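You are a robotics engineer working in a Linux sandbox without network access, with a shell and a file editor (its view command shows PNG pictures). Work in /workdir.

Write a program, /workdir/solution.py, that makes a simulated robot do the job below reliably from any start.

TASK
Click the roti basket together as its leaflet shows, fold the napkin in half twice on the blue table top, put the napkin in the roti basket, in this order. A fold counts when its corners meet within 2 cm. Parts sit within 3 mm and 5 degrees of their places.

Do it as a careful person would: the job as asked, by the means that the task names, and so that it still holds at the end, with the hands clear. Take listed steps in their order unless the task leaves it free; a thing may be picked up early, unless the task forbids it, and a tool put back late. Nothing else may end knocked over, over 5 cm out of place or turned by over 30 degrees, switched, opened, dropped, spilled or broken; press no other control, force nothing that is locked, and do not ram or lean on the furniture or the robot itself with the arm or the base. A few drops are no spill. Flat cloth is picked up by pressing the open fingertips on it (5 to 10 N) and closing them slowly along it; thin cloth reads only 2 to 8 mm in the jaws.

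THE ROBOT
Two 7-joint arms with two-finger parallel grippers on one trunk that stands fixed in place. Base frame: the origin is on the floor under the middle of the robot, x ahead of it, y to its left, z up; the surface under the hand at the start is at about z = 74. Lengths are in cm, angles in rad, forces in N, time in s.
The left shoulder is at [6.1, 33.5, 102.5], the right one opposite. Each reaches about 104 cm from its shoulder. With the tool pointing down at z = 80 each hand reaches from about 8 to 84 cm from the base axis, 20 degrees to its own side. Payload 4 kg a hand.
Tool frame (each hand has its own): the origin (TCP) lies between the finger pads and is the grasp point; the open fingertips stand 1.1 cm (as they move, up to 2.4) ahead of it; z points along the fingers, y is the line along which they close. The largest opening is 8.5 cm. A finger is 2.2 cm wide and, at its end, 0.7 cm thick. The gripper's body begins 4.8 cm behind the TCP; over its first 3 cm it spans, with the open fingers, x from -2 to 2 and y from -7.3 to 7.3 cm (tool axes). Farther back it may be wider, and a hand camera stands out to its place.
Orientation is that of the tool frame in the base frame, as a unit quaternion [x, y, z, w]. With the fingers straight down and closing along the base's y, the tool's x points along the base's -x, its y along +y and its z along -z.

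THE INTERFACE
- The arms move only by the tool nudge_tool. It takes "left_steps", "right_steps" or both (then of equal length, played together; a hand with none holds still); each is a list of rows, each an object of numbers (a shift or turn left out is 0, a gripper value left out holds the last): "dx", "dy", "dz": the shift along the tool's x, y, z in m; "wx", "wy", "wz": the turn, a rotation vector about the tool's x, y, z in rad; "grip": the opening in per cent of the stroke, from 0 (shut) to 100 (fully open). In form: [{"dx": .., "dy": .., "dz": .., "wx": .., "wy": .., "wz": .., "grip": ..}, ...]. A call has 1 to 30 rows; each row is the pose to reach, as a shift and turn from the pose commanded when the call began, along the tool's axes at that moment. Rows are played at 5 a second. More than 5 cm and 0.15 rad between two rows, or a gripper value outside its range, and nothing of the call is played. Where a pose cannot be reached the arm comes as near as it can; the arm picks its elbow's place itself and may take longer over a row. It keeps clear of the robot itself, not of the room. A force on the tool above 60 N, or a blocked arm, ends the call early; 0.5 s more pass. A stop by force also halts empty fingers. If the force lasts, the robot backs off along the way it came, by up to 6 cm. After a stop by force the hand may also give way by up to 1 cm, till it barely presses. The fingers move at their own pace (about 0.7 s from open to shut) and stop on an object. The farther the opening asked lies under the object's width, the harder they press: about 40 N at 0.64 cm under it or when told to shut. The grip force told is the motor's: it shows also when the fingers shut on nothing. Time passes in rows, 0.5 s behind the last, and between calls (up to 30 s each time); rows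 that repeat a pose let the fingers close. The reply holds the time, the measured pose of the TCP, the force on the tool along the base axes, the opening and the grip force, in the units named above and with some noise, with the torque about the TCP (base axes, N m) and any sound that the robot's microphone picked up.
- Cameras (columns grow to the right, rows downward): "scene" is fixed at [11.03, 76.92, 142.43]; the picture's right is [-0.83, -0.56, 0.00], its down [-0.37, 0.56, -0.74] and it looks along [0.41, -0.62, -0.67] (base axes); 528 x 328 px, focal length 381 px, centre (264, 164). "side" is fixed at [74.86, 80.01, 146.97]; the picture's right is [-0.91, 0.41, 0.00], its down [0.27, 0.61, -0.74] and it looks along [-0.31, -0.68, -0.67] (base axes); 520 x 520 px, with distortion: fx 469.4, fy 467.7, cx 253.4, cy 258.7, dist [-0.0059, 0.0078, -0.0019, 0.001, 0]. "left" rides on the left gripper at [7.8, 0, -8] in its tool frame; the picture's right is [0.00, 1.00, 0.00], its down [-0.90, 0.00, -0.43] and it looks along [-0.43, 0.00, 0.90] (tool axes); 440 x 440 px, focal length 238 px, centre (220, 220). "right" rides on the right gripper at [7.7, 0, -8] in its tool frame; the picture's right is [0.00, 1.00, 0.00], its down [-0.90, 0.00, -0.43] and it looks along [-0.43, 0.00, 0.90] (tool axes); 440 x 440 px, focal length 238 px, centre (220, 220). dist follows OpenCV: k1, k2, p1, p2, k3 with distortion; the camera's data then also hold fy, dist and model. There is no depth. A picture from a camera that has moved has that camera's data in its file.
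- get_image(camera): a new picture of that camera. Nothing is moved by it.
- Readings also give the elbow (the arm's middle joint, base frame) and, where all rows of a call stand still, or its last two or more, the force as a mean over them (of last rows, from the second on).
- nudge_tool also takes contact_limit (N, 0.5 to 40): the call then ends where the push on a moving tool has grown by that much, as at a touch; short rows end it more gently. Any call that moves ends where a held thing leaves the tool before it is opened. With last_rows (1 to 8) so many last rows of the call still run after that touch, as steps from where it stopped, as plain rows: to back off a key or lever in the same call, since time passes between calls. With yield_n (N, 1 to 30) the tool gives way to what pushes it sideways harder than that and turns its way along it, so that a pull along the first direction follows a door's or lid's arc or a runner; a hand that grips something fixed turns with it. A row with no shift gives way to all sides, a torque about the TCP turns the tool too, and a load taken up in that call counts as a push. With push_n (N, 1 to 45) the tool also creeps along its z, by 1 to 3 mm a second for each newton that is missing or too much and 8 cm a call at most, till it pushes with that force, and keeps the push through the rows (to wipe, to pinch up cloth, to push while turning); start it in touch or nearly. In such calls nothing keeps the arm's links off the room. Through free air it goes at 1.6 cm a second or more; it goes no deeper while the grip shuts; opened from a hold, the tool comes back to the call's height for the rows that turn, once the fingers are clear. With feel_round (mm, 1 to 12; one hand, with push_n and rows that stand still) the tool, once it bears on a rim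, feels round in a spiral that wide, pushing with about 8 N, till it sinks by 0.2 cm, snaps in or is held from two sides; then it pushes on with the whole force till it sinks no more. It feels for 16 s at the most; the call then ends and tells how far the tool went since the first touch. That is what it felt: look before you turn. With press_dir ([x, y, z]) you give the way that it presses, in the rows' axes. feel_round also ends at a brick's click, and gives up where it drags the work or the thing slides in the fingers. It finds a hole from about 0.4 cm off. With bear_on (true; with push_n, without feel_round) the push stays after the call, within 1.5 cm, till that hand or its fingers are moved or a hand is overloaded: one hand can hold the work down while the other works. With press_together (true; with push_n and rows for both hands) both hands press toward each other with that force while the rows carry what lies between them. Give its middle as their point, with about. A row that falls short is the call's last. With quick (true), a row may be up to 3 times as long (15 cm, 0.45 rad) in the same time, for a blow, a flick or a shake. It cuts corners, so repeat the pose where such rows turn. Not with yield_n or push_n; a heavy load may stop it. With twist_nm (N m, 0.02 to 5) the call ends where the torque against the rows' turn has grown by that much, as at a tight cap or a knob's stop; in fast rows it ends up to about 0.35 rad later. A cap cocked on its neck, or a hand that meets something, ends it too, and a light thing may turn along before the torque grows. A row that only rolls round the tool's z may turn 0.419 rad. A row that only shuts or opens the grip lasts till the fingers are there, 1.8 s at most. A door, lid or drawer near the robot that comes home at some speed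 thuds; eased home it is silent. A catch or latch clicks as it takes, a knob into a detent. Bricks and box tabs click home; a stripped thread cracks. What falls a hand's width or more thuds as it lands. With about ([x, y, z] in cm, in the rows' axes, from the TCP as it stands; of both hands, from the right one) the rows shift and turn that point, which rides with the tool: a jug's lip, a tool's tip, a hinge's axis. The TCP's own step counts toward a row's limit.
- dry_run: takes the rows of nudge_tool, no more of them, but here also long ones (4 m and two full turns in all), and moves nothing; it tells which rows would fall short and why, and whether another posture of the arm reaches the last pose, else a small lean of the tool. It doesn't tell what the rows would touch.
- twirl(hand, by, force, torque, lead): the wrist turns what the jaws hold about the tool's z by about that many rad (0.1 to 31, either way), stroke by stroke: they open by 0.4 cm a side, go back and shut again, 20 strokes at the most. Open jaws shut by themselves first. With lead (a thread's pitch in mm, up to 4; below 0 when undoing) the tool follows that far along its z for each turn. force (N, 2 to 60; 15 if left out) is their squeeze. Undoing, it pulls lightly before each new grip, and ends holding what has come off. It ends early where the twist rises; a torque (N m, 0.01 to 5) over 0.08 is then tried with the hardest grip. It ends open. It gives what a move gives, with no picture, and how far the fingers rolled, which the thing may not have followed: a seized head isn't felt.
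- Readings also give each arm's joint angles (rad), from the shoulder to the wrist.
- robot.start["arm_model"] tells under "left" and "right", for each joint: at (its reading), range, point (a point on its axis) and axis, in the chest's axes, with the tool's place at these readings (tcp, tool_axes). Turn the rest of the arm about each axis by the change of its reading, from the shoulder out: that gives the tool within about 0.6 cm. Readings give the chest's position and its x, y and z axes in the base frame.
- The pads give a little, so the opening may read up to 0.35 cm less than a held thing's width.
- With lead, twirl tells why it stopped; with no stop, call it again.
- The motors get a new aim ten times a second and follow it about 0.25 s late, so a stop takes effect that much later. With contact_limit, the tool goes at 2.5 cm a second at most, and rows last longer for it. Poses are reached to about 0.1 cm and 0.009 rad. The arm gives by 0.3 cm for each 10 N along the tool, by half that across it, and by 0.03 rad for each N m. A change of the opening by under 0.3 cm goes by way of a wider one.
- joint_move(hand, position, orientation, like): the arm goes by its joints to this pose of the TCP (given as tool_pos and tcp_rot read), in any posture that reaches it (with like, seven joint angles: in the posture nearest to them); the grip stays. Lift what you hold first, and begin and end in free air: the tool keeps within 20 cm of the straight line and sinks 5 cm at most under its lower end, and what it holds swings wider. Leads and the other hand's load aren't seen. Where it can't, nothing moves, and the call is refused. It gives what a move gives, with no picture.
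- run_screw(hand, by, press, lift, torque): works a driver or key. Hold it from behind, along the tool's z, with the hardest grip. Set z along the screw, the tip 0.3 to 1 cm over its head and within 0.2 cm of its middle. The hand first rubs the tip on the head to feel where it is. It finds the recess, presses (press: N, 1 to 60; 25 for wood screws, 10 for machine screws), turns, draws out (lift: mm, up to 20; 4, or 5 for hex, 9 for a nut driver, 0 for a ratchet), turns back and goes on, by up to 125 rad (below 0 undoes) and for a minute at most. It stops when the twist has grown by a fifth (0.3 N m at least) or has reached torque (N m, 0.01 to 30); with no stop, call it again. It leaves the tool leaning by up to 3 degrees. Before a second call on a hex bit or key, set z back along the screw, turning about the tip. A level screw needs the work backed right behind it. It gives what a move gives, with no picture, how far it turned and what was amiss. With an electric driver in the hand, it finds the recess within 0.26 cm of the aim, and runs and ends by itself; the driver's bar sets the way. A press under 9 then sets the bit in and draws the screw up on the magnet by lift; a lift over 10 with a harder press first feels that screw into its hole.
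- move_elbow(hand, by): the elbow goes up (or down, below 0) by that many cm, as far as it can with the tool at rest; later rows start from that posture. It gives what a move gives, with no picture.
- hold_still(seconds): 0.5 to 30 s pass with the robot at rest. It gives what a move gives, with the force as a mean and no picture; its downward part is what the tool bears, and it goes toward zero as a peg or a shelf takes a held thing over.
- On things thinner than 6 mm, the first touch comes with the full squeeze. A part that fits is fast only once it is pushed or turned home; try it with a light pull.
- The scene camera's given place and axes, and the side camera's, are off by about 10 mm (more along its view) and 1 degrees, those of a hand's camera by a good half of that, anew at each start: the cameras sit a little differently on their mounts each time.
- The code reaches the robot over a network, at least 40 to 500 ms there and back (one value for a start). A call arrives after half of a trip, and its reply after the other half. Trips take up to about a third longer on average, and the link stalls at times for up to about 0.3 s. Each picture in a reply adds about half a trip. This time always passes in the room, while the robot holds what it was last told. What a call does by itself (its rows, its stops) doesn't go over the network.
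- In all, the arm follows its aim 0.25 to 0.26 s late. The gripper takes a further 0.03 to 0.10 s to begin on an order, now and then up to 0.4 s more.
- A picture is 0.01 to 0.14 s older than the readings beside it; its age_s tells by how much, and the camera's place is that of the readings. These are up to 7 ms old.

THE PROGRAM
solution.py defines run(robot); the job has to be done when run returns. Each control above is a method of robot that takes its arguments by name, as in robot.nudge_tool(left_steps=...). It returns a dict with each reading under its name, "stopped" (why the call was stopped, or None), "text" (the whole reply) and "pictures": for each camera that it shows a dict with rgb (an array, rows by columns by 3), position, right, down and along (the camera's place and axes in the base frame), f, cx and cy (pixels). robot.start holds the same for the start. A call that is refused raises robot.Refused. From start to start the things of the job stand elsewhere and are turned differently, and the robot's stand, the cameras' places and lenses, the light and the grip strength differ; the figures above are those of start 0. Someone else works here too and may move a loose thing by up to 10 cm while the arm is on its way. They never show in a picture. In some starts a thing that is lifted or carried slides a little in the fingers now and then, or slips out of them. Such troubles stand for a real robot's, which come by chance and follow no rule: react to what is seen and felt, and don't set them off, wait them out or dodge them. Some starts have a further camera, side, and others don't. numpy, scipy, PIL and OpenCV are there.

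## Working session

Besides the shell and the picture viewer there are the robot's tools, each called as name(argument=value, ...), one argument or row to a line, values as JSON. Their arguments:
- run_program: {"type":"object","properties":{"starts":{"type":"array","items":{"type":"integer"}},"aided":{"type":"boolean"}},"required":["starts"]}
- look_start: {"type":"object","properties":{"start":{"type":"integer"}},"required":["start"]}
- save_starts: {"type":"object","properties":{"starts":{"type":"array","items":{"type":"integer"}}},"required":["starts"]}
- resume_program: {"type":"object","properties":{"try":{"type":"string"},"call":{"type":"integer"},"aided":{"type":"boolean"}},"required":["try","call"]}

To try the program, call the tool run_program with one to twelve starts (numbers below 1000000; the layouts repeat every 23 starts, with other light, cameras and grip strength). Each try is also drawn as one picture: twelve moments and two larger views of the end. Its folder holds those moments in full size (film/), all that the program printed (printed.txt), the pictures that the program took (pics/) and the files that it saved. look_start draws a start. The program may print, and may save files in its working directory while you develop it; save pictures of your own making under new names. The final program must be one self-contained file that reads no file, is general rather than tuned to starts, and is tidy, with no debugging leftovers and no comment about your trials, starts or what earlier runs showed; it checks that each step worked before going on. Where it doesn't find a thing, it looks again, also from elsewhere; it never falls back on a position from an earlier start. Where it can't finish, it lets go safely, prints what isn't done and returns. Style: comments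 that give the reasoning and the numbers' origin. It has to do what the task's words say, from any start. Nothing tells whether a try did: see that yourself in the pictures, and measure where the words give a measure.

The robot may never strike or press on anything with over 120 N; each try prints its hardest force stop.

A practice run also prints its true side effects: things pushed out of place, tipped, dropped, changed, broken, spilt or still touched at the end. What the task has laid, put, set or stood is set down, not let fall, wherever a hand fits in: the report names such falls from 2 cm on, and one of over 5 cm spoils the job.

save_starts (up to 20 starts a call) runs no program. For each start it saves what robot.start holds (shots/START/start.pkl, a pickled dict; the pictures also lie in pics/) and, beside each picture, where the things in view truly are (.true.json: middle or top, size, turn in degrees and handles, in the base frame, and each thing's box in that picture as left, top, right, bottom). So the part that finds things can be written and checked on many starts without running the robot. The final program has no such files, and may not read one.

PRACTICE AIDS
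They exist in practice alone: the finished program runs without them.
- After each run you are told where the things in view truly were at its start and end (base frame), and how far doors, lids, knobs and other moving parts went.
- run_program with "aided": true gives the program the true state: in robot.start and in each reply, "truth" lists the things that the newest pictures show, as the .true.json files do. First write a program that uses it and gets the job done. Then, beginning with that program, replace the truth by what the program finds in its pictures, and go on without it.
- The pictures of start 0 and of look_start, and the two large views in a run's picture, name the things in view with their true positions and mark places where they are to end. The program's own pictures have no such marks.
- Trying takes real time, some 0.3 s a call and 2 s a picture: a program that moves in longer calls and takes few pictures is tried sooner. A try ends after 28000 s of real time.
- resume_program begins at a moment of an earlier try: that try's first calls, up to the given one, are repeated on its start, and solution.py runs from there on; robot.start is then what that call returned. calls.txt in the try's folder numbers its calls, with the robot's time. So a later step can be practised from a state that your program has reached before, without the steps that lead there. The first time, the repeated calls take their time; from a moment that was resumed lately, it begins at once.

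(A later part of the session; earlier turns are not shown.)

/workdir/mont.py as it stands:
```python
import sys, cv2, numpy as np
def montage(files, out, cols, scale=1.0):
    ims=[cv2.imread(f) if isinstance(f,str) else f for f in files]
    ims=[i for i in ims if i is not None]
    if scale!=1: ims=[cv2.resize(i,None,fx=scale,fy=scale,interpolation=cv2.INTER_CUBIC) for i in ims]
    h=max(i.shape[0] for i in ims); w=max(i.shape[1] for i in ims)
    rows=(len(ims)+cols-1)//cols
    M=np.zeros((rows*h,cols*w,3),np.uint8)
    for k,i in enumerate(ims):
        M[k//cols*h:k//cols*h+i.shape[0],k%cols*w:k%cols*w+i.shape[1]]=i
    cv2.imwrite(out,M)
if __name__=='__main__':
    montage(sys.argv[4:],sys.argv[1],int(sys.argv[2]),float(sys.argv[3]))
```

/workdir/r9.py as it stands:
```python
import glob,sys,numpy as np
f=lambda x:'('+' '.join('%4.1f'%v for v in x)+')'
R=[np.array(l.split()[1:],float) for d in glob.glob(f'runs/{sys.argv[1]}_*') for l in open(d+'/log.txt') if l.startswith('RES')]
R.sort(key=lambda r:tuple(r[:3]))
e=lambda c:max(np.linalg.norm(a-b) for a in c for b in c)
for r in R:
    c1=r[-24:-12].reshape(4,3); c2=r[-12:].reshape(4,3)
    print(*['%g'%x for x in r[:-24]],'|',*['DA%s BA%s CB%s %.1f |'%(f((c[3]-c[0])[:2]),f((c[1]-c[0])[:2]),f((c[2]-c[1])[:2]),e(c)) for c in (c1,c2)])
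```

run_program(
  starts=[5,28,51,74,97,120,143,166,189,212,235,258],
  aided=true,
)

```text
start 5: the program ran to its end; ended at 108 s after 43 calls; force stops 0; side effects: none; picture: runs/029_start5/film.png
truly, at the start (base frame, cm): roti basket middle [50.5, -26.1, 76.2], turned -97.0 degrees; steam grid middle [44.1, 32.6, 74.8], turned -93.0 degrees; steam grid middle [46.0, 51.4, 74.8], turned 115.0 degrees; basket handle middle [63.0, 43.8, 77.2], turned -90.0 degrees; rim trim middle [33.7, -25.5, 74.6], turned -94.0 degrees; basket handle middle [63.0, 36.8, 77.2], turned -90.0 degrees; rim trim middle [73.1, -18.4, 74.6], turned 63.0 degrees; napkin middle [52.6, 7.2, 74.0], its own corners [[36.2, 22.2, 74.1], [37.6, -8.0, 74.1], [68.0, -7.3, 74.2], [66.6, 23.0, 74.1]], 100% lying open; blue table top top [65.0, 3.3, 74.0], turned -90.0 degrees; roti basket top [50.5, -26.1, 75.2], turned -97.0 degrees; roti basket leaflet middle [83.1, 13.9, 87.3], turned -92.0 degrees
truly, at the end (base frame, cm): roti basket middle [50.5, -26.1, 76.2], turned -97.0 degrees; steam grid middle [44.1, 32.6, 74.8], turned -93.0 degrees; steam grid middle [46.0, 51.4, 74.8], turned 115.0 degrees; basket handle middle [63.0, 43.8, 77.2], turned -90.0 degrees; rim trim middle [33.7, -25.5, 74.6], turned -94.0 degrees; basket handle middle [63.0, 36.8, 77.2], turned -90.0 degrees; rim trim middle [73.1, -18.4, 74.6], turned 63.0 degrees; napkin middle [49.4, -24.0, 75.6], its own corners [[56.2, -33.4, 74.5], [57.9, -16.9, 78.6], [55.2, -32.6, 74.5], [56.3, -31.2, 74.5]], 29% lying open; blue table top top [65.0, 3.3, 74.0], turned -90.0 degrees; roti basket top [50.5, -26.1, 75.2], turned -97.0 degrees

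start 28: the program ran to its end; ended at 103 s after 42 calls; force stops 0; side effects: none; picture: runs/029_start28/film.png
truly, at the start (base frame, cm): roti basket middle [50.5, -26.1, 76.2], turned -97.0 degrees; steam grid middle [44.1, 32.6, 74.8], turned -93.0 degrees; steam grid middle [46.0, 51.4, 74.8], turned 115.0 degrees; basket handle middle [63.0, 43.8, 77.2], turned -90.0 degrees; rim trim middle [33.7, -25.5, 74.6], turned -94.0 degrees; basket handle middle [63.0, 36.8, 77.2], turned -90.0 degrees; rim trim middle [73.1, -18.4, 74.6], turned 63.0 degrees; napkin middle [52.6, 7.2, 74.0], its own corners [[36.2, 22.2, 74.1], [37.6, -8.0, 74.1], [68.0, -7.3, 74.2], [66.6, 23.0, 74.1]], 100% lying open; blue table top top [65.0, 3.3, 74.0], turned -90.0 degrees; roti basket top [50.5, -26.1, 75.2], turned -97.0 degrees
truly, at the end (base frame, cm): roti basket middle [50.5, -26.1, 76.2], turned -97.0 degrees; steam grid middle [44.1, 32.6, 74.8], turned -93.0 degrees; steam grid middle [46.0, 51.4, 74.8], turned 115.0 degrees; basket handle middle [63.0, 43.8, 77.2], turned -90.0 degrees; rim trim middle [33.7, -25.5, 74.6], turned -94.0 degrees; basket handle middle [63.0, 36.8, 77.2], turned -90.0 degrees; rim trim middle [73.1, -18.4, 74.6], turned 63.0 degrees; napkin middle [49.5, -15.3, 76.1], its own corners [[55.8, -31.7, 74.5], [56.8, -5.3, 74.1], [56.4, -6.5, 74.1], [57.8, -13.9, 77.2]], 39% lying open; blue table top top [65.0, 3.3, 74.0], turned -90.0 degrees; roti basket top [50.5, -26.1, 75.2], turned -97.0 degrees

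start 51: the program ran to its end; ended at 102 s after 44 calls; force stops 0; side effects: none; picture: runs/029_start51/film.png
truly, at the start (base frame, cm): roti basket middle [50.4, -26.1, 76.2], turned -97.0 degrees; steam grid middle [44.1, 32.6, 74.8], turned -93.0 degrees; steam grid middle [46.0, 51.3, 74.8], turned 115.0 degrees; basket handle middle [63.0, 43.7, 77.2], turned -90.0 degrees; rim trim middle [33.7, -25.5, 74.6], turned -94.0 degrees; basket handle middle [63.0, 36.8, 77.2], turned -90.0 degrees; rim trim middle [73.1, -18.4, 74.6], turned 63.0 degrees; napkin middle [52.6, 7.2, 74.0], its own corners [[36.3, 22.2, 74.1], [37.6, -8.1, 74.1], [68.0, -7.3, 74.2], [66.6, 22.9, 74.1]], 100% lying open; blue table top top [65.0, 3.3, 74.0], turned -90.0 degrees; roti basket top [50.4, -26.1, 75.2], turned -97.0 degrees; roti basket leaflet middle [83.1, 13.9, 87.3], turned -92.0 degrees
truly, at the end (base frame, cm): roti basket middle [50.4, -26.2, 76.2], turned -97.0 degrees; steam grid middle [44.1, 32.6, 74.8], turned -93.0 degrees; steam grid middle [46.0, 51.3, 74.8], turned 115.0 degrees; basket handle middle [63.0, 43.7, 77.2], turned -90.0 degrees; rim trim middle [33.7, -25.5, 74.6], turned -94.0 degrees; basket handle middle [63.0, 36.8, 77.2], turned -90.0 degrees; rim trim middle [73.1, -18.4, 74.6], turned 63.0 degrees; napkin middle [44.8, -4.9, 75.5], its own corners [[38.3, 11.5, 74.1], [49.9, -12.8, 74.1], [49.6, -15.6, 75.3], [41.4, 8.1, 74.3]], 33% lying open; blue table top top [65.0, 3.3, 74.0], turned -90.0 degrees; roti basket top [50.4, -26.2, 75.2], turned -97.0 degrees

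start 74: the program ran to its end; ended at 114 s after 44 calls; force stops 0; side effects: none; picture: runs/029_start74/film.png
truly, at the start (base frame, cm): roti basket middle [50.5, -26.1, 76.2], turned -97.0 degrees; steam grid middle [44.1, 32.6, 74.8], turned -93.0 degrees; steam grid middle [46.0, 51.4, 74.8], turned 115.0 degrees; basket handle middle [63.0, 43.8, 77.2], turned -90.0 degrees; rim trim middle [33.7, -25.5, 74.6], turned -94.0 degrees; basket handle middle [63.0, 36.8, 77.2], turned -90.0 degrees; rim trim middle [73.1, -18.4, 74.6], turned 63.0 degrees; napkin middle [52.6, 7.2, 74.0], its own corners [[36.2, 22.2, 74.1], [37.6, -8.0, 74.1], [68.0, -7.3, 74.2], [66.6, 23.0, 74.1]], 100% lying open; blue table top top [65.0, 3.3, 74.0], turned -90.0 degrees; roti basket top [50.5, -26.1, 75.2], turned -97.0 degrees; roti basket leaflet middle [83.1, 13.9, 87.3], turned -92.0 degrees
truly, at the end (base frame, cm): roti basket middle [50.4, -26.2, 76.2], turned -97.0 degrees; steam grid middle [44.1, 32.6, 74.8], turned -93.0 degrees; steam grid middle [46.0, 51.4, 74.8], turned 115.0 degrees; basket handle middle [63.0, 43.8, 77.2], turned -90.0 degrees; rim trim middle [33.7, -25.5, 74.6], turned -94.0 degrees; basket handle middle [63.0, 36.8, 77.2], turned -90.0 degrees; rim trim middle [73.1, -18.4, 74.6], turned 63.0 degrees; napkin middle [45.8, -5.9, 75.4], its own corners [[37.3, 9.7, 74.1], [49.5, -12.7, 74.1], [49.7, -15.7, 74.1], [42.4, 7.0, 74.2]], 33% lying open; blue table top top [65.0, 3.3, 74.0], turned -90.0 degrees; roti basket top [50.4, -26.2, 75.2], turned -97.0 degrees

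start 97: the program ran to its end; ended at 111 s after 42 calls; force stops 0; side effects: none; picture: runs/029_start97/film.png
truly, at the start (base frame, cm): roti basket middle [50.5, -26.1, 76.2], turned -97.0 degrees; steam grid middle [44.1, 32.6, 74.8], turned -93.0 degrees; steam grid middle [46.0, 51.4, 74.8], turned 115.0 degrees; basket handle middle [63.0, 43.8, 77.2], turned -90.0 degrees; rim trim middle [33.7, -25.5, 74.6], turned -94.0 degrees; basket handle middle [63.0, 36.8, 77.2], turned -90.0 degrees; rim trim middle [73.1, -18.4, 74.6], turned 63.0 degrees; napkin middle [52.6, 7.2, 74.0], its own corners [[36.2, 22.2, 74.1], [37.6, -8.0, 74.1], [68.0, -7.3, 74.2], [66.6, 23.0, 74.1]], 100% lying open; blue table top top [65.0, 3.3, 74.0], turned -90.0 degrees; roti basket top [50.5, -26.1, 75.2], turned -97.0 degrees; roti basket leaflet middle [83.1, 13.9, 87.3], turned -92.0 degrees
truly, at the end (base frame, cm): roti basket middle [50.5, -26.1, 76.2], turned -97.0 degrees; steam grid middle [44.1, 32.6, 74.8], turned -93.0 degrees; steam grid middle [46.0, 51.4, 74.8], turned 115.0 degrees; basket handle middle [63.0, 43.8, 77.2], turned -90.0 degrees; rim trim middle [33.7, -25.5, 74.6], turned -94.0 degrees; basket handle middle [63.0, 36.8, 77.2], turned -90.0 degrees; rim trim middle [73.1, -18.4, 74.6], turned 63.0 degrees; napkin middle [49.4, -24.3, 75.4], its own corners [[57.2, -32.1, 74.5], [60.2, -18.8, 74.5], [52.4, -25.1, 74.9], [51.9, -26.5, 74.5]], 29% lying open; blue table top top [65.0, 3.3, 74.0], turned -90.0 degrees; roti basket top [50.5, -26.1, 75.2], turned -97.0 degrees

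start 120: the program ran to its end; ended at 115 s after 43 calls; force stops 0; side effects: none; picture: runs/029_start120/film.png
truly, at the start (base frame, cm): roti basket middle [50.5, -26.1, 76.2], turned -97.0 degrees; steam grid middle [44.1, 32.6, 74.8], turned -93.0 degrees; steam grid middle [46.0, 51.4, 74.8], turned 115.0 degrees; basket handle middle [63.0, 43.8, 77.2], turned -90.0 degrees; rim trim middle [33.7, -25.5, 74.6], turned -94.0 degrees; basket handle middle [63.0, 36.8, 77.2], turned -90.0 degrees; rim trim middle [73.1, -18.4, 74.6], turned 63.0 degrees; napkin middle [52.6, 7.2, 74.0], its own corners [[36.2, 22.2, 74.1], [37.6, -8.0, 74.1], [68.0, -7.3, 74.2], [66.6, 23.0, 74.1]], 100% lying open; blue table top top [65.0, 3.3, 74.0], turned -90.0 degrees; roti basket top [50.5, -26.1, 75.2], turned -97.0 degrees; roti basket leaflet middle [83.1, 13.9, 87.3], turned -92.0 degrees
truly, at the end (base frame, cm): roti basket middle [50.5, -26.1, 76.2], turned -97.0 degrees; steam grid middle [44.1, 32.6, 74.8], turned -93.0 degrees; steam grid middle [46.0, 51.4, 74.8], turned 115.0 degrees; basket handle middle [63.0, 43.8, 77.2], turned -90.0 degrees; rim trim middle [33.7, -25.5, 74.6], turned -94.0 degrees; basket handle middle [63.0, 36.8, 77.2], turned -90.0 degrees; napkin middle [49.4, -15.6, 76.3], its own corners [[56.6, -31.5, 74.5], [55.8, -5.3, 74.2], [55.7, -7.1, 74.1], [58.9, -14.8, 78.4]], 39% lying open; blue table top top [65.0, 3.3, 74.0], turned -90.0 degrees; roti basket top [50.5, -26.1, 75.2], turned -97.0 degrees

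start 143: the program ran to its end; ended at 121 s after 44 calls; force stops 0; side effects: none; picture: runs/029_start143/film.png
truly, at the start (base frame, cm): roti basket middle [50.5, -26.1, 76.2], turned -97.0 degrees; steam grid middle [44.1, 32.6, 74.8], turned -93.0 degrees; steam grid middle [46.0, 51.4, 74.8], turned 115.0 degrees; basket handle middle [63.0, 43.8, 77.2], turned -90.0 degrees; rim trim middle [33.7, -25.5, 74.6], turned -94.0 degrees; basket handle middle [63.0, 36.8, 77.2], turned -90.0 degrees; rim trim middle [73.1, -18.4, 74.6], turned 63.0 degrees; napkin middle [52.6, 7.2, 74.0], its own corners [[36.2, 22.2, 74.1], [37.6, -8.0, 74.1], [68.0, -7.3, 74.2], [66.6, 23.0, 74.1]], 100% lying open; blue table top top [65.0, 3.3, 74.0], turned -90.0 degrees; roti basket top [50.5, -26.1, 75.2], turned -97.0 degrees; roti basket leaflet middle [83.1, 13.9, 87.3], turned -92.0 degrees
truly, at the end (base frame, cm): roti basket middle [50.5, -26.1, 76.2], turned -97.0 degrees; steam grid middle [44.1, 32.6, 74.8], turned -93.0 degrees; steam grid middle [46.0, 51.4, 74.8], turned 115.0 degrees; basket handle middle [63.0, 43.8, 77.2], turned -90.0 degrees; rim trim middle [33.7, -25.5, 74.6], turned -94.0 degrees; basket handle middle [63.0, 36.8, 77.2], turned -90.0 degrees; rim trim middle [73.1, -18.4, 74.6], turned 63.0 degrees; napkin middle [49.9, -25.2, 75.4], its own corners [[55.3, -35.1, 74.5], [57.6, -17.0, 75.9], [54.1, -34.6, 74.6], [54.3, -34.6, 74.7]], 28% lying open; blue table top top [65.0, 3.3, 74.0], turned -90.0 degrees; roti basket top [50.5, -26.1, 75.2], turned -97.0 degrees

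start 166: the program ran to its end; ended at 136 s after 43 calls; force stops 0; side effects: none; picture: runs/029_start166/film.png
truly, at the start (base frame, cm): roti basket middle [50.4, -26.1, 76.2], turned -97.0 degrees; steam grid middle [44.1, 32.6, 74.8], turned -93.0 degrees; steam grid middle [46.0, 51.3, 74.8], turned 115.0 degrees; basket handle middle [63.0, 43.7, 77.2], turned -90.0 degrees; rim trim middle [33.7, -25.5, 74.6], turned -94.0 degrees; basket handle middle [63.0, 36.8, 77.2], turned -90.0 degrees; rim trim middle [73.1, -18.4, 74.6], turned 63.0 degrees; napkin middle [52.6, 7.2, 74.0], its own corners [[36.3, 22.2, 74.1], [37.6, -8.1, 74.1], [68.0, -7.3, 74.2], [66.6, 22.9, 74.1]], 100% lying open; blue table top top [65.0, 3.3, 74.0], turned -90.0 degrees; roti basket top [50.4, -26.1, 75.2], turned -97.0 degrees; roti basket leaflet middle [83.1, 13.9, 87.3], turned -92.0 degrees
truly, at the end (base frame, cm): roti basket middle [50.4, -26.1, 76.2], turned -97.0 degrees; steam grid middle [44.1, 32.6, 74.8], turned -93.0 degrees; steam grid middle [46.0, 51.3, 74.8], turned 115.0 degrees; basket handle middle [63.0, 43.7, 77.2], turned -90.0 degrees; rim trim middle [33.7, -25.5, 74.6], turned -94.0 degrees; basket handle middle [63.0, 36.8, 77.2], turned -90.0 degrees; rim trim middle [73.1, -18.4, 74.6], turned 63.0 degrees; napkin middle [50.0, -25.1, 75.5], its own corners [[57.3, -33.7, 74.5], [53.5, -16.5, 76.4], [54.7, -35.7, 74.5], [55.7, -33.9, 74.5]], 29% lying open; blue table top top [65.0, 3.3, 74.0], turned -90.0 degrees; roti basket top [50.4, -26.1, 75.2], turned -97.0 degrees

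start 189: the program ran to its end; ended at 131 s after 43 calls; force stops 0; side effects: none; picture: runs/029_start189/film.png
truly, at the start (base frame, cm): roti basket middle [50.4, -26.1, 76.2], turned -97.0 degrees; steam grid middle [44.1, 32.6, 74.8], turned -93.0 degrees; steam grid middle [46.0, 51.3, 74.8], turned 115.0 degrees; basket handle middle [63.0, 43.7, 77.2], turned -90.0 degrees; rim trim middle [33.7, -25.5, 74.6], turned -94.0 degrees; basket handle middle [63.0, 36.8, 77.2], turned -90.0 degrees; rim trim middle [73.1, -18.4, 74.6], turned 63.0 degrees; napkin middle [52.6, 7.2, 74.0], its own corners [[36.3, 22.2, 74.1], [37.6, -8.1, 74.1], [68.0, -7.3, 74.2], [66.6, 22.9, 74.1]], 100% lying open; blue table top top [65.0, 3.3, 74.0], turned -90.0 degrees; roti basket top [50.4, -26.1, 75.2], turned -97.0 degrees
truly, at the end (base frame, cm): roti basket middle [50.4, -26.1, 76.2], turned -97.0 degrees; steam grid middle [44.1, 32.6, 74.8], turned -93.0 degrees; steam grid middle [46.0, 51.3, 74.8], turned 115.0 degrees; basket handle middle [63.0, 43.7, 77.2], turned -90.0 degrees; rim trim middle [33.7, -25.5, 74.6], turned -94.0 degrees; basket handle middle [63.0, 36.8, 77.2], turned -90.0 degrees; rim trim middle [73.1, -18.4, 74.6], turned 63.0 degrees; napkin middle [49.4, -15.5, 76.3], its own corners [[57.2, -31.4, 74.5], [55.2, -5.0, 74.2], [54.6, -6.4, 74.1], [58.8, -15.0, 77.8]], 39% lying open; blue table top top [65.0, 3.3, 74.0], turned -90.0 degrees; roti basket top [50.4, -26.1, 75.2], turned -97.0 degrees

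start 212: the program ran to its end; ended at 123 s after 44 calls; force stops 0; side effects: none; picture: runs/029_start212/film.png
truly, at the start (base frame, cm): roti basket middle [50.5, -26.1, 76.2], turned -97.0 degrees; steam grid middle [44.1, 32.6, 74.8], turned -93.0 degrees; steam grid middle [46.0, 51.4, 74.8], turned 115.0 degrees; basket handle middle [63.0, 43.8, 77.2], turned -90.0 degrees; rim trim middle [33.7, -25.5, 74.6], turned -94.0 degrees; basket handle middle [63.0, 36.8, 77.2], turned -90.0 degrees; rim trim middle [73.1, -18.4, 74.6], turned 63.0 degrees; napkin middle [52.6, 7.2, 74.0], its own corners [[36.2, 22.2, 74.1], [37.6, -8.0, 74.1], [68.0, -7.3, 74.2], [66.6, 23.0, 74.1]], 100% lying open; blue table top top [65.0, 3.3, 74.0], turned -90.0 degrees; roti basket top [50.5, -26.1, 75.2], turned -97.0 degrees; roti basket leaflet middle [83.1, 13.9, 87.3], turned -92.0 degrees
truly, at the end (base frame, cm): roti basket middle [50.5, -26.1, 76.2], turned -97.0 degrees; steam grid middle [44.1, 32.6, 74.8], turned -93.0 degrees; steam grid middle [46.0, 51.4, 74.8], turned 115.0 degrees; basket handle middle [63.0, 43.8, 77.2], turned -90.0 degrees; rim trim middle [33.7, -25.5, 74.6], turned -94.0 degrees; basket handle middle [63.0, 36.8, 77.2], turned -90.0 degrees; rim trim middle [73.1, -18.4, 74.6], turned 63.0 degrees; napkin middle [49.1, -15.3, 76.2], its own corners [[56.4, -31.5, 74.5], [55.4, -5.0, 74.4], [55.3, -5.8, 74.1], [57.8, -14.4, 78.1]], 40% lying open; blue table top top [65.0, 3.3, 74.0], turned -90.0 degrees; roti basket top [50.5, -26.1, 75.2], turned -97.0 degrees

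start 235: the program ran to its end; ended at 113 s after 43 calls; force stops 0; side effects: none; picture: runs/029_start235/film.png
truly, at the start (base frame, cm): roti basket middle [50.5, -26.1, 76.2], turned -97.0 degrees; steam grid middle [44.1, 32.6, 74.8], turned -93.0 degrees; steam grid middle [46.0, 51.4, 74.8], turned 115.0 degrees; basket handle middle [63.0, 43.8, 77.2], turned -90.0 degrees; rim trim middle [33.7, -25.5, 74.6], turned -94.0 degrees; basket handle middle [63.0, 36.8, 77.2], turned -90.0 degrees; rim trim middle [73.1, -18.4, 74.6], turned 63.0 degrees; napkin middle [52.6, 7.2, 74.0], its own corners [[36.2, 22.2, 74.1], [37.6, -8.0, 74.1], [68.0, -7.3, 74.2], [66.6, 23.0, 74.1]], 100% lying open; blue table top top [65.0, 3.3, 74.0], turned -90.0 degrees; roti basket top [50.5, -26.1, 75.2], turned -97.0 degrees
truly, at the end (base frame, cm): roti basket middle [50.5, -26.1, 76.2], turned -97.0 degrees; steam grid middle [44.1, 32.6, 74.8], turned -93.0 degrees; steam grid middle [46.0, 51.4, 74.8], turned 115.0 degrees; basket handle middle [63.0, 43.8, 77.2], turned -90.0 degrees; rim trim middle [33.7, -25.5, 74.6], turned -94.0 degrees; basket handle middle [63.0, 36.8, 77.2], turned -90.0 degrees; rim trim middle [73.1, -18.4, 74.6], turned 63.0 degrees; napkin middle [49.3, -23.5, 75.7], its own corners [[58.4, -31.3, 74.5], [56.6, -14.7, 77.4], [52.7, -34.2, 74.5], [57.6, -29.4, 74.5]], 31% lying open; blue table top top [65.0, 3.3, 74.0], turned -90.0 degrees; roti basket top [50.5, -26.1, 75.2], turned -97.0 degrees

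start 258: the program ran to its end; ended at 121 s after 43 calls; force stops 0; side effects: none; picture: runs/029_start258/film.png
truly, at the start (base frame, cm): roti basket middle [50.5, -26.1, 76.2], turned -97.0 degrees; steam grid middle [44.1, 32.6, 74.8], turned -93.0 degrees; steam grid middle [46.0, 51.4, 74.8], turned 115.0 degrees; basket handle middle [63.0, 43.8, 77.2], turned -90.0 degrees; rim trim middle [33.7, -25.5, 74.6], turned -94.0 degrees; basket handle middle [63.0, 36.8, 77.2], turned -90.0 degrees; rim trim middle [73.1, -18.4, 74.6], turned 63.0 degrees; napkin middle [52.6, 7.2, 74.0], its own corners [[36.2, 22.2, 74.1], [37.6, -8.0, 74.1], [68.0, -7.3, 74.2], [66.6, 23.0, 74.1]], 100% lying open; blue table top top [65.0, 3.3, 74.0], turned -90.0 degrees; roti basket top [50.5, -26.1, 75.2], turned -97.0 degrees; roti basket leaflet middle [83.1, 13.9, 87.3], turned -92.0 degrees
truly, at the end (base frame, cm): roti basket middle [50.5, -26.1, 76.2], turned -97.0 degrees; steam grid middle [44.1, 32.6, 74.8], turned -93.0 degrees; steam grid middle [46.0, 51.4, 74.8], turned 115.0 degrees; basket handle middle [63.0, 43.8, 77.2], turned -90.0 degrees; rim trim middle [33.7, -25.5, 74.6], turned -94.0 degrees; basket handle middle [63.0, 36.8, 77.2], turned -90.0 degrees; rim trim middle [73.1, -18.4, 74.6], turned 63.0 degrees; napkin middle [49.5, -9.4, 75.5], its own corners [[57.4, -23.7, 74.5], [55.2, -1.5, 74.0], [55.2, -3.2, 74.2], [59.5, -9.6, 74.1]], 39% lying open; roti basket top [50.5, -26.1, 75.2], turned -97.0 degrees
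```

```bash
cd /workdir; python r9.py 029 | awk -F'|' '{ if ($1 ~ /^4/) print $1"|"$2"|"$3; else print $1"|"$3 }'; grep -l Traceback runs/029_*/log.txt; python mont.py a.png 6 0.7 $(for s in 5 28 51 74 97 120 143 166 189 212 235 258; do echo runs/029_start$s/f3r.png; done)
```

```text
0 0 0 | DA(-2.0 -0.1) BA(-1.7 -0.6) CB( 0.2 -0.8) 2.1 
0 0 3 | DA( 4.3 -3.6) BA( 9.7 -23.6) CB( 0.5 -1.9) 27.5 
0 0 6 | DA(-2.1 -0.4) BA(-1.6 -1.0) CB( 0.3 -0.6) 2.1 
0 0 9 | DA(-2.2 -0.3) BA(-1.3 -0.2) CB( 0.4 -0.6) 2.2 
0 1 1 | DA(-2.3 -0.5) BA(-1.8 -0.8) CB( 0.3 -0.6) 2.4 
0 1 4 | DA(-1.8  0.0) BA(-1.8 -1.0) CB( 0.3 -0.6) 2.2 
0 1 7 | DA(-2.0 -0.2) BA(-2.3 -1.7) CB(-0.2 -0.8) 3.5 
0 1 10 | DA(-1.5  1.4) BA(-2.9 -1.8) CB(-2.4 -1.8) 6.4 
0 2 2 | DA( 3.0 -3.6) BA(11.0 -24.6) CB( 0.1 -2.4) 29.2 
0 2 5 | DA(-1.9  0.0) BA(-1.3 -0.2) CB( 0.3 -0.6) 1.9 
0 2 8 | DA(-1.9  0.4) BA(-1.9 -0.1) CB(-0.7 -1.0) 2.8 
0 2 11 | DA(-2.0 -0.1) BA(-1.1 -0.3) CB( 0.2 -0.5) 2.0 
1 0 0 | DA(-1.8  0.2) BA(-1.5 -0.3) CB( 0.2 -0.8) 1.8 
1 0 3 | DA( 4.2 -3.8) BA( 9.7 -23.7) CB( 0.5 -1.9) 27.6 
1 0 6 | DA(-1.8 -0.3) BA(-1.3 -0.8) CB( 0.4 -0.6) 1.8 
1 0 9 | DA(-2.0  0.1) BA(-1.0  0.3) CB( 0.3 -0.6) 2.0 
1 1 1 | DA(-1.2  0.4) BA( 0.0  0.6) CB( 0.3 -0.6) 1.6 
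1 1 4 | DA(-0.8  0.8) BA( 0.2  0.6) CB( 0.3 -0.6) 1.5 
1 1 7 | DA(-1.5  0.3) BA(-1.0 -0.7) CB(-0.9 -1.3) 2.8 
1 1 10 | DA(-1.2  1.5) BA(-2.6 -1.4) CB(-3.0 -1.7) 6.4 
1 2 2 | DA( 3.0 -3.6) BA(11.0 -24.6) CB( 0.1 -2.4) 29.2 
1 2 5 | DA(-1.8 -0.2) BA(-1.3 -0.4) CB( 0.3 -0.6) 1.8 
1 2 8 | DA(-1.9  0.4) BA(-1.9 -0.2) CB(-0.7 -1.0) 2.9 
1 2 11 | DA(-1.9 -0.3) BA(-1.0 -0.5) CB( 0.2 -0.5) 1.9 
2 0 0 | DA(-1.2  0.6) BA(-0.9  0.1) CB( 0.2 -0.8) 1.4 
2 0 3 | DA( 4.2 -3.7) BA( 9.7 -23.7) CB( 0.5 -1.9) 27.6 
2 0 6 | DA(-1.1  0.4) BA(-0.6 -0.2) CB( 0.4 -0.6) 1.5 
2 0 9 | DA(-1.2  0.7) BA(-0.3  0.8) CB( 0.4 -0.6) 1.4 
2 1 1 | DA(-1.2  0.4) BA( 0.0  0.6) CB( 0.3 -0.6) 1.6 
2 1 4 | DA(-0.8  0.8) BA( 0.2  0.6) CB( 0.3 -0.6) 1.5 
2 1 7 | DA(-1.3  0.4) BA(-0.7 -0.6) CB(-1.0 -1.2) 2.5 
2 1 10 | DA(-1.0  1.6) BA(-2.5 -1.2) CB(-3.1 -1.5) 6.3 
2 2 2 | DA( 2.9 -3.6) BA(11.3 -24.6) CB( 0.1 -2.5) 29.4 
2 2 5 | DA(-1.1  0.5) BA(-0.6  0.2) CB( 0.3 -0.6) 1.2 
2 2 8 | DA(-1.4  0.7) BA(-1.4  0.2) CB(-0.7 -1.0) 2.2 
2 2 11 | DA(-1.5  0.1) BA(-0.4  0.0) CB( 0.2 -0.6) 1.5 
3 5 3.5 0.24 | DA(-0.5  1.1) BA( 1.5 -0.4) CB(-0.6 -0.9) 4.6 
3 5 3.5 1.05 | DA(-1.4  1.1) BA(-1.0  0.7) CB(-0.8 -1.3) 1.9 
3 5 3.5 0.15 | DA(-0.8  1.5) BA( 0.7  0.6) CB(-2.4 -0.1) 3.5 
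3 5 5 0.28 | DA(-0.7  0.0) BA( 0.7  0.1) CB(-1.5 -0.3) 2.7 
3 5 5 0.22 | DA( 0.3  2.3) BA(-1.2 -0.4) CB(-4.1  0.9) 5.9 
3 5 5 0 | DA( 2.9 -3.6) BA(11.3 -24.6) CB( 0.1 -2.5) 29.4 
3 12 3.5 0.19 | DA( 0.2  0.8) BA( 0.6  0.6) CB( 0.1 -0.6) 2.1 
3 12 3.5 0.21 | DA( 0.0  0.8) BA( 1.2  1.0) CB( 0.2 -0.6) 2.1 
3 12 3.5 0.15 | DA( 0.1  0.7) BA( 1.0  0.8) CB( 0.1 -0.6) 2.1 
3 12 5 0.38 | DA(-1.4 -0.7) BA(-1.1 -1.7) CB(-2.2 -0.8) 5.2 
3 12 5 0.01 | DA( 4.2 -3.7) BA( 9.7 -23.7) CB( 0.5 -1.9) 27.6 
3 12 5 0.2 | DA(-1.3  0.3) BA(-0.3  0.2) CB( 0.0 -0.6) 1.3 
4 5 3.5 0.24 | DA(-0.8  0.8) BA( 0.2  0.6) CB( 0.3 -0.6) 1.5 | DA(-5.3  5.6) BA( 3.0 13.3) CB(-7.8 -6.3) 13.6 
4 5 3.5 1.05 | DA(-1.4  0.7) BA(-1.4  0.2) CB(-0.7 -1.0) 2.2 | DA( 1.6 16.4) BA(-2.0 26.4) CB(-0.6 -1.4) 26.5 
4 5 3.5 0.15 | DA(-1.2  0.6) BA(-0.9  0.1) CB( 0.2 -0.8) 1.4 | DA( 0.1  2.2) BA( 1.7 16.5) CB(-2.7 -15.7) 17.1 
4 5 5 0.28 | DA(-1.1  0.4) BA(-0.6 -0.2) CB( 0.4 -0.6) 1.5 | DA(-1.0  0.5) BA( 2.3 18.1) CB(-3.5 -17.6) 18.3 
4 5 5 0.22 | DA(-1.0  1.6) BA(-2.5 -1.2) CB(-3.1 -1.5) 6.3 | DA(-0.8  1.9) BA(-1.8 16.6) CB(-3.9 -19.5) 20.1 
4 5 5 0 | DA( 2.9 -3.6) BA(11.3 -24.6) CB( 0.1 -2.5) 29.4 | DA( 3.1 -3.4) BA(11.6 -24.3) CB(-0.3 -2.8) 29.4 
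4 12 3.5 0.19 | DA(-1.1  0.5) BA(-0.6  0.2) CB( 0.3 -0.6) 1.2 | DA( 2.3 16.7) BA(-0.8 26.2) CB(-0.1 -1.8) 26.2 
4 12 3.5 0.21 | DA(-1.2  0.4) BA( 0.0  0.6) CB( 0.3 -0.6) 1.6 | DA( 2.0 17.8) BA( 1.0 26.4) CB(-0.4 -1.2) 26.4 
4 12 3.5 0.15 | DA(-1.2  0.7) BA(-0.3  0.8) CB( 0.4 -0.6) 1.4 | DA( 1.4 17.1) BA(-1.0 26.5) CB(-0.1 -0.8) 26.5 
4 12 5 0.38 | DA(-1.3  0.4) BA(-0.7 -0.6) CB(-1.0 -1.2) 2.5 | DA(-1.6 -0.2) BA(-3.8 17.2) CB( 1.2 -19.2) 19.3 
4 12 5 0.01 | DA( 4.2 -3.7) BA( 9.7 -23.7) CB( 0.5 -1.9) 27.6 | DA( 5.1 -2.7) BA(12.2 -22.4) CB( 0.2 -3.0) 28.3 
4 12 5 0.2 | DA(-1.5  0.1) BA(-0.4  0.0) CB( 0.2 -0.6) 1.5 | DA( 2.1 14.1) BA(-2.2 22.2) CB( 0.0 -1.7) 22.3 
```

```bash
cd /workdir; for s in 5 28 51 74 97 120 143 166 189 212 235 258; do grep -h "^pinched" runs/029_start$s/log.txt | head -2 | cut -c9-85 | tr '\n' ' '; grep -h "^f1" runs/029_start$s/log.txt | sed 's/.*d \[/[/' | cut -c1-14; done; echo; for s in 5 28 51 74 97 120 ; do grep -h "^pinched" runs/027_start$s/log.txt | head -2 | cut -c9-85 | tr '\n' ' '; echo; done; python r9.py 027 | grep "^-1" | cut -d'|' -f1,3;  grep -h "^p1" runs/027_*/log.txt | cut -c1-105
```

```text
l 35.4 [51.6, 20.43, 76.54] F [-0.3, -0.1, 6.1] op 0.19 21.0 q [ 0.24  0.76 - r 35.4 [52.79, -5.36, 76.53] F [-0.4, 0.2, 7.1] op 0.21 31.8 q [ 0.47  0.87 - [ 0.81  0.77 3
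l 35.0 [51.67, 20.42, 76.53] F [0.2, 0.5, 7.4] op 0.18 12.9 q [ 0.24  0.76 -0 r 35.0 [52.79, -5.45, 76.52] F [-0.4, 1.2, 6.3] op 0.19 13.0 q [ 0.48  0.87 - [ 0.62  0.75 3
l 35.9 [51.7, 20.29, 76.54] F [-1.8, 0.1, 7.8] op 0.2 20.9 q [ 0.24  0.76 -0. r 35.9 [52.86, -5.42, 76.52] F [-1.1, -0.6, 6.6] op 0.2 20.8 q [ 0.47  0.87 - [ 4.69  2.73 2
l 40.6 [51.63, 20.36, 76.52] F [0.9, 0.1, 6.9] op 0.2 27.8 q [ 0.24  0.76 -0. r 40.6 [52.68, -5.32, 76.53] F [-0.5, -0.9, 6.8] op 0.21 19.6 q [ 0.48  0.87  [ 5.61  1.96 2
l 37.0 [51.65, 20.33, 76.55] F [-0.2, 0.5, 8.0] op 0.2 34.2 q [ 0.24  0.76 -0 r 37.0 [52.74, -5.27, 76.54] F [0.4, -1.2, 7.0] op 0.2 35.2 q [ 0.48  0.87 -0 [ 0.55  0.54 3
l 38.3 [51.64, 20.34, 76.53] F [-0.2, -0.6, 7.7] op 0.21 37.6 q [ 0.24  0.76  r 38.3 [52.71, -5.42, 76.54] F [-1.2, 0.7, 4.9] op 0.2 38.0 q [ 0.48  0.87 -0 [ 0.62  0.67 3
l 36.9 [51.6, 20.38, 76.54] F [-0.1, -0.9, 6.9] op 0.23 28.3 q [ 0.25  0.76 - r 36.9 [52.8, -5.37, 76.53] F [-1.5, 0.2, 7.1] op 0.2 23.6 q [ 0.47  0.87 -0. [ 0.71  0.68 3
l 61.2 [51.66, 20.37, 76.54] F [-0.1, -1.0, 7.8] op 0.21 43.6 q [ 0.25  0.76  r 61.2 [52.92, -5.23, 76.54] F [-0.7, 0.1, 9.0] op 0.32 20.6 q [ 0.48  0.88 - [ 0.81  0.75 3
l 52.3 [51.73, 20.23, 76.52] F [-0.4, -1.7, 7.1] op 0.2 33.6 q [ 0.25  0.76 - r 52.3 [52.88, -5.42, 76.53] F [0.1, 0.9, 8.4] op 0.21 33.6 q [ 0.46  0.87 -0 [ 1.11  1.22 3
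l 42.4 [51.67, 20.39, 76.53] F [0.1, 0.5, 8.6] op 0.22 13.6 q [ 0.25  0.76 -0 r 42.4 [52.77, -5.35, 76.53] F [0.6, 0.9, 7.2] op 0.21 17.1 q [ 0.48  0.87 -0 [ 0.62  0.67 3
l 44.8 [51.61, 20.34, 76.53] F [-1.0, -0.1, 7.4] op 0.21 43.8 q [ 0.26  0.76  r 44.8 [52.85, -5.4, 76.52] F [-0.8, -0.5, 6.7] op 0.2 43.9 q [ 0.47  0.87 -0 [ 1.83  2.87 3
l 45.2 [51.53, 20.33, 76.53] F [0.2, -0.4, 5.3] op 0.21 41.6 q [ 0.25  0.76 - r 45.2 [52.83, -5.36, 76.52] F [-0.1, 0.4, 8.4] op 0.16 42.1 q [ 0.48  0.87 - [ 0.52  0.59 3

l 35.4 [51.75, 19.58, 76.52] F [1.6, 0.1, 7.0] op 0.19 19.9 q [ 0.26  0.76 -0 r 35.4 [52.69, -4.52, 76.5] F [-1.7, -0.4, 6.9] op 0.2 31.8 q [ 0.5   0.88 -0 
l 39.8 [51.59, 21.11, 76.53] F [0.5, 0.9, 7.4] op 0.18 14.2 q [ 0.22  0.76 -0 r 39.8 [52.78, -6.14, 76.52] F [-0.5, 0.4, 6.5] op 0.19 11.8 q [ 0.47  0.86 - 
l 35.9 [51.79, 18.23, 76.51] F [0.6, 0.4, 6.8] op 0.19 20.9 q [ 0.29  0.77 -0 r 35.9 [52.73, -3.38, 76.5] F [-0.4, -1.4, 8.2] op 0.19 20.1 q [ 0.52  0.89 - 
l 41.2 [51.62, 19.48, 76.52] F [-0.4, 0.7, 8.0] op 0.21 13.8 q [ 0.26  0.76 - r 41.2 [52.68, -4.48, 76.51] F [-0.6, 0.9, 6.6] op 0.2 18.6 q [ 0.48  0.88 -0 
l 41.5 [51.56, 21.09, 76.55] F [0.6, 0.5, 6.5] op 0.2 34.2 q [ 0.22  0.75 -0. r 41.5 [52.8, -5.96, 76.54] F [0.5, -1.5, 7.1] op 0.2 35.2 q [ 0.47  0.86 -0. 
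l 40.9 [51.71, 18.25, 76.52] F [-0.1, 0.1, 4.8] op 0.2 18.5 q [ 0.28  0.77 -0 r 40.9 [52.71, -3.3, 76.52] F [0.5, 0.9, 6.1] op 0.21 18.3 q [ 0.51  0.89 -0. 
-1 0 1.5 4 | DA(26.4  0.6) BA( 1.3 -30.3) CB(26.7  0.7) 40.7 
-1 0 1.5 1 | DA(26.5  0.5) BA( 1.3 -30.3) CB(26.7  0.6) 40.8 
-1 0 3 3 | DA(26.5  0.8) BA( 1.6 -30.2) CB(26.7  0.8) 40.8 
-1 0 3 0 | DA(26.5  0.7) BA( 1.5 -30.2) CB(26.7  0.7) 40.8 
-1 0 4.3 2 | DA(26.8  0.7) BA( 1.7 -30.3) CB(26.6  0.8) 40.9 
-1 0 4.3 5 | DA(26.6  0.8) BA( 1.8 -30.2) CB(26.6  0.8) 40.9 
-1 1 1.5 10 | DA(26.4  0.7) BA( 1.4 -30.3) CB(26.8  0.8) 40.8 
-1 1 1.5 7 | DA(26.4  0.7) BA( 1.5 -30.3) CB(26.7  0.8) 40.8 
-1 1 3 6 | DA(26.6  0.6) BA( 1.6 -30.3) CB(26.5  0.7) 40.8 
-1 1 3 9 | DA(26.5  0.7) BA( 1.6 -30.2) CB(26.7  0.7) 40.9 
-1 1 4.3 8 | DA(26.8  0.8) BA( 1.8 -30.3) CB(26.7  0.9) 40.9 
-1 1 4.3 11 | DA(26.6  0.8) BA( 1.7 -30.2) CB(26.6  0.8) 40.8 
p1 [[37.9, 22.2, 74.1], [39.7, -8.0, 74.1], [66.3, -7.2, 74.2], [64.5, 23.0, 74.1]] 75.8 0.91 d [26.61 26
p1 [[38.1, 22.3, 74.1], [39.7, -8.0, 74.1], [66.2, -7.3, 74.2], [64.7, 22.9, 74.1]] 75.5 0.91 d [26.61 26
p1 [[38.2, 22.3, 74.1], [39.7, -8.0, 74.1], [66.4, -7.2, 74.2], [64.6, 23.0, 74.1]] 75.6 0.91 d [26.41 26
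p1 [[37.9, 22.2, 74.1], [39.7, -8.1, 74.1], [66.4, -7.2, 74.2], [64.7, 23.0, 74.1]] 75.8 0.91 d [26.81 26
p1 [[38.0, 22.3, 74.1], [39.6, -7.9, 74.1], [66.3, -7.2, 74.2], [64.5, 23.0, 74.1]] 75.5 0.91 d [26.51 26
p1 [[38.2, 22.3, 74.1], [39.6, -8.0, 74.1], [66.4, -7.2, 74.2], [64.6, 23.0, 74.1]] 75.6 0.91 d [26.41 26
p1 [[37.9, 22.2, 74.1], [39.6, -8.0, 74.1], [66.2, -7.2, 74.2], [64.5, 23.0, 74.1]] 75.8 0.91 d [26.61 26
p1 [[38.3, 22.4, 74.1], [39.6, -7.9, 74.1], [66.3, -7.3, 74.2], [64.8, 22.9, 74.1]] 75.6 0.91 d [26.5  26
p1 [[38.1, 22.3, 74.1], [39.6, -7.9, 74.1], [66.3, -7.2, 74.2], [64.6, 23.0, 74.1]] 75.5 0.91 d [26.51 26
p1 [[37.9, 22.2, 74.1], [39.6, -8.1, 74.1], [66.2, -7.3, 74.2], [64.7, 22.9, 74.1]] 75.8 0.91 d [26.81 26
p1 [[38.0, 22.2, 74.1], [39.6, -8.0, 74.1], [66.3, -7.2, 74.2], [64.5, 23.0, 74.1]] 75.5 0.91 d [26.51 26
p1 [[38.3, 22.4, 74.1], [39.6, -7.9, 74.1], [66.3, -7.2, 74.2], [64.7, 23.0, 74.1]] 75.6 0.91 d [26.41 26
```

```bash
cd /workdir && for s in 51 74 235 189; do grep -hE "^(note|f1|a0)" runs/029_start$s/log.txt | cut -c1-110; done; sed -n 1,14p runs/029_start51/calls.txt | cut -c1-200; python mont.py a.png 4 0.85 runs/029_start51/f1.png runs/029_start74/f1.png runs/029_start235/f1.png runs/029_start189/f1.png
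```

```text
f1 [[38.8, 11.8, 74.1], [49.8, -12.8, 74.1], [49.9, -15.2, 75.4], [41.8, 8.2, 74.3]] 80.3 0.36 d [ 4.69  2.73 
a0 [[38.8, 11.8, 74.1], [49.8, -12.8, 74.1], [49.9, -15.2, 75.4], [41.8, 8.2, 74.3]] 80.3 0.36 d [ 4.69  2.73 
f1 [[38.5, 10.7, 74.1], [48.2, -12.9, 74.1], [48.7, -14.8, 74.1], [42.8, 7.1, 74.2]] 80.7 0.34 d [ 5.61  1.96 
a0 [[38.5, 10.7, 74.1], [48.2, -12.9, 74.1], [48.7, -14.8, 74.1], [42.8, 7.1, 74.2]] 80.7 0.34 d [ 5.61  1.96 
f1 [[55.4, 27.1, 74.1], [56.4, -3.2, 74.1], [54.1, -4.9, 74.3], [55.7, 25.3, 74.2]] 77.7 0.51 d [ 1.83  2.87 3
a0 [[58.8, -1.9, 74.1], [55.9, -3.7, 74.1], [53.5, -5.5, 74.4], [57.3, -0.5, 74.1]] 76.8 0.28 d [2.05 3.01 3.4
f1 [[55.6, 27.0, 74.1], [56.0, -3.3, 74.1], [55.3, -4.3, 74.2], [55.7, 25.9, 74.2]] 75.9 0.52 d [ 1.11  1.22 3
a0 [[57.8, -3.3, 74.1], [55.9, -3.4, 74.1], [55.2, -4.4, 74.2], [55.9, -2.9, 74.2]] 77.0 0.29 d [1.94 1.22 1.9
1 11.5 s joint_move
2 24.3 s joint_move
3 24.4 s get_image
4 26.1 s nudge_tool
5 27.3 s nudge_tool
6 28.1 s nudge_tool
7 30.1 s nudge_tool
8 35.9 s nudge_tool
9 39.7 s nudge_tool
10 44.5 s nudge_tool
11 45.9 s nudge_tool
12 47.3 s nudge_tool
13 49.7 s nudge_tool
14 51.1 s nudge_tool
```

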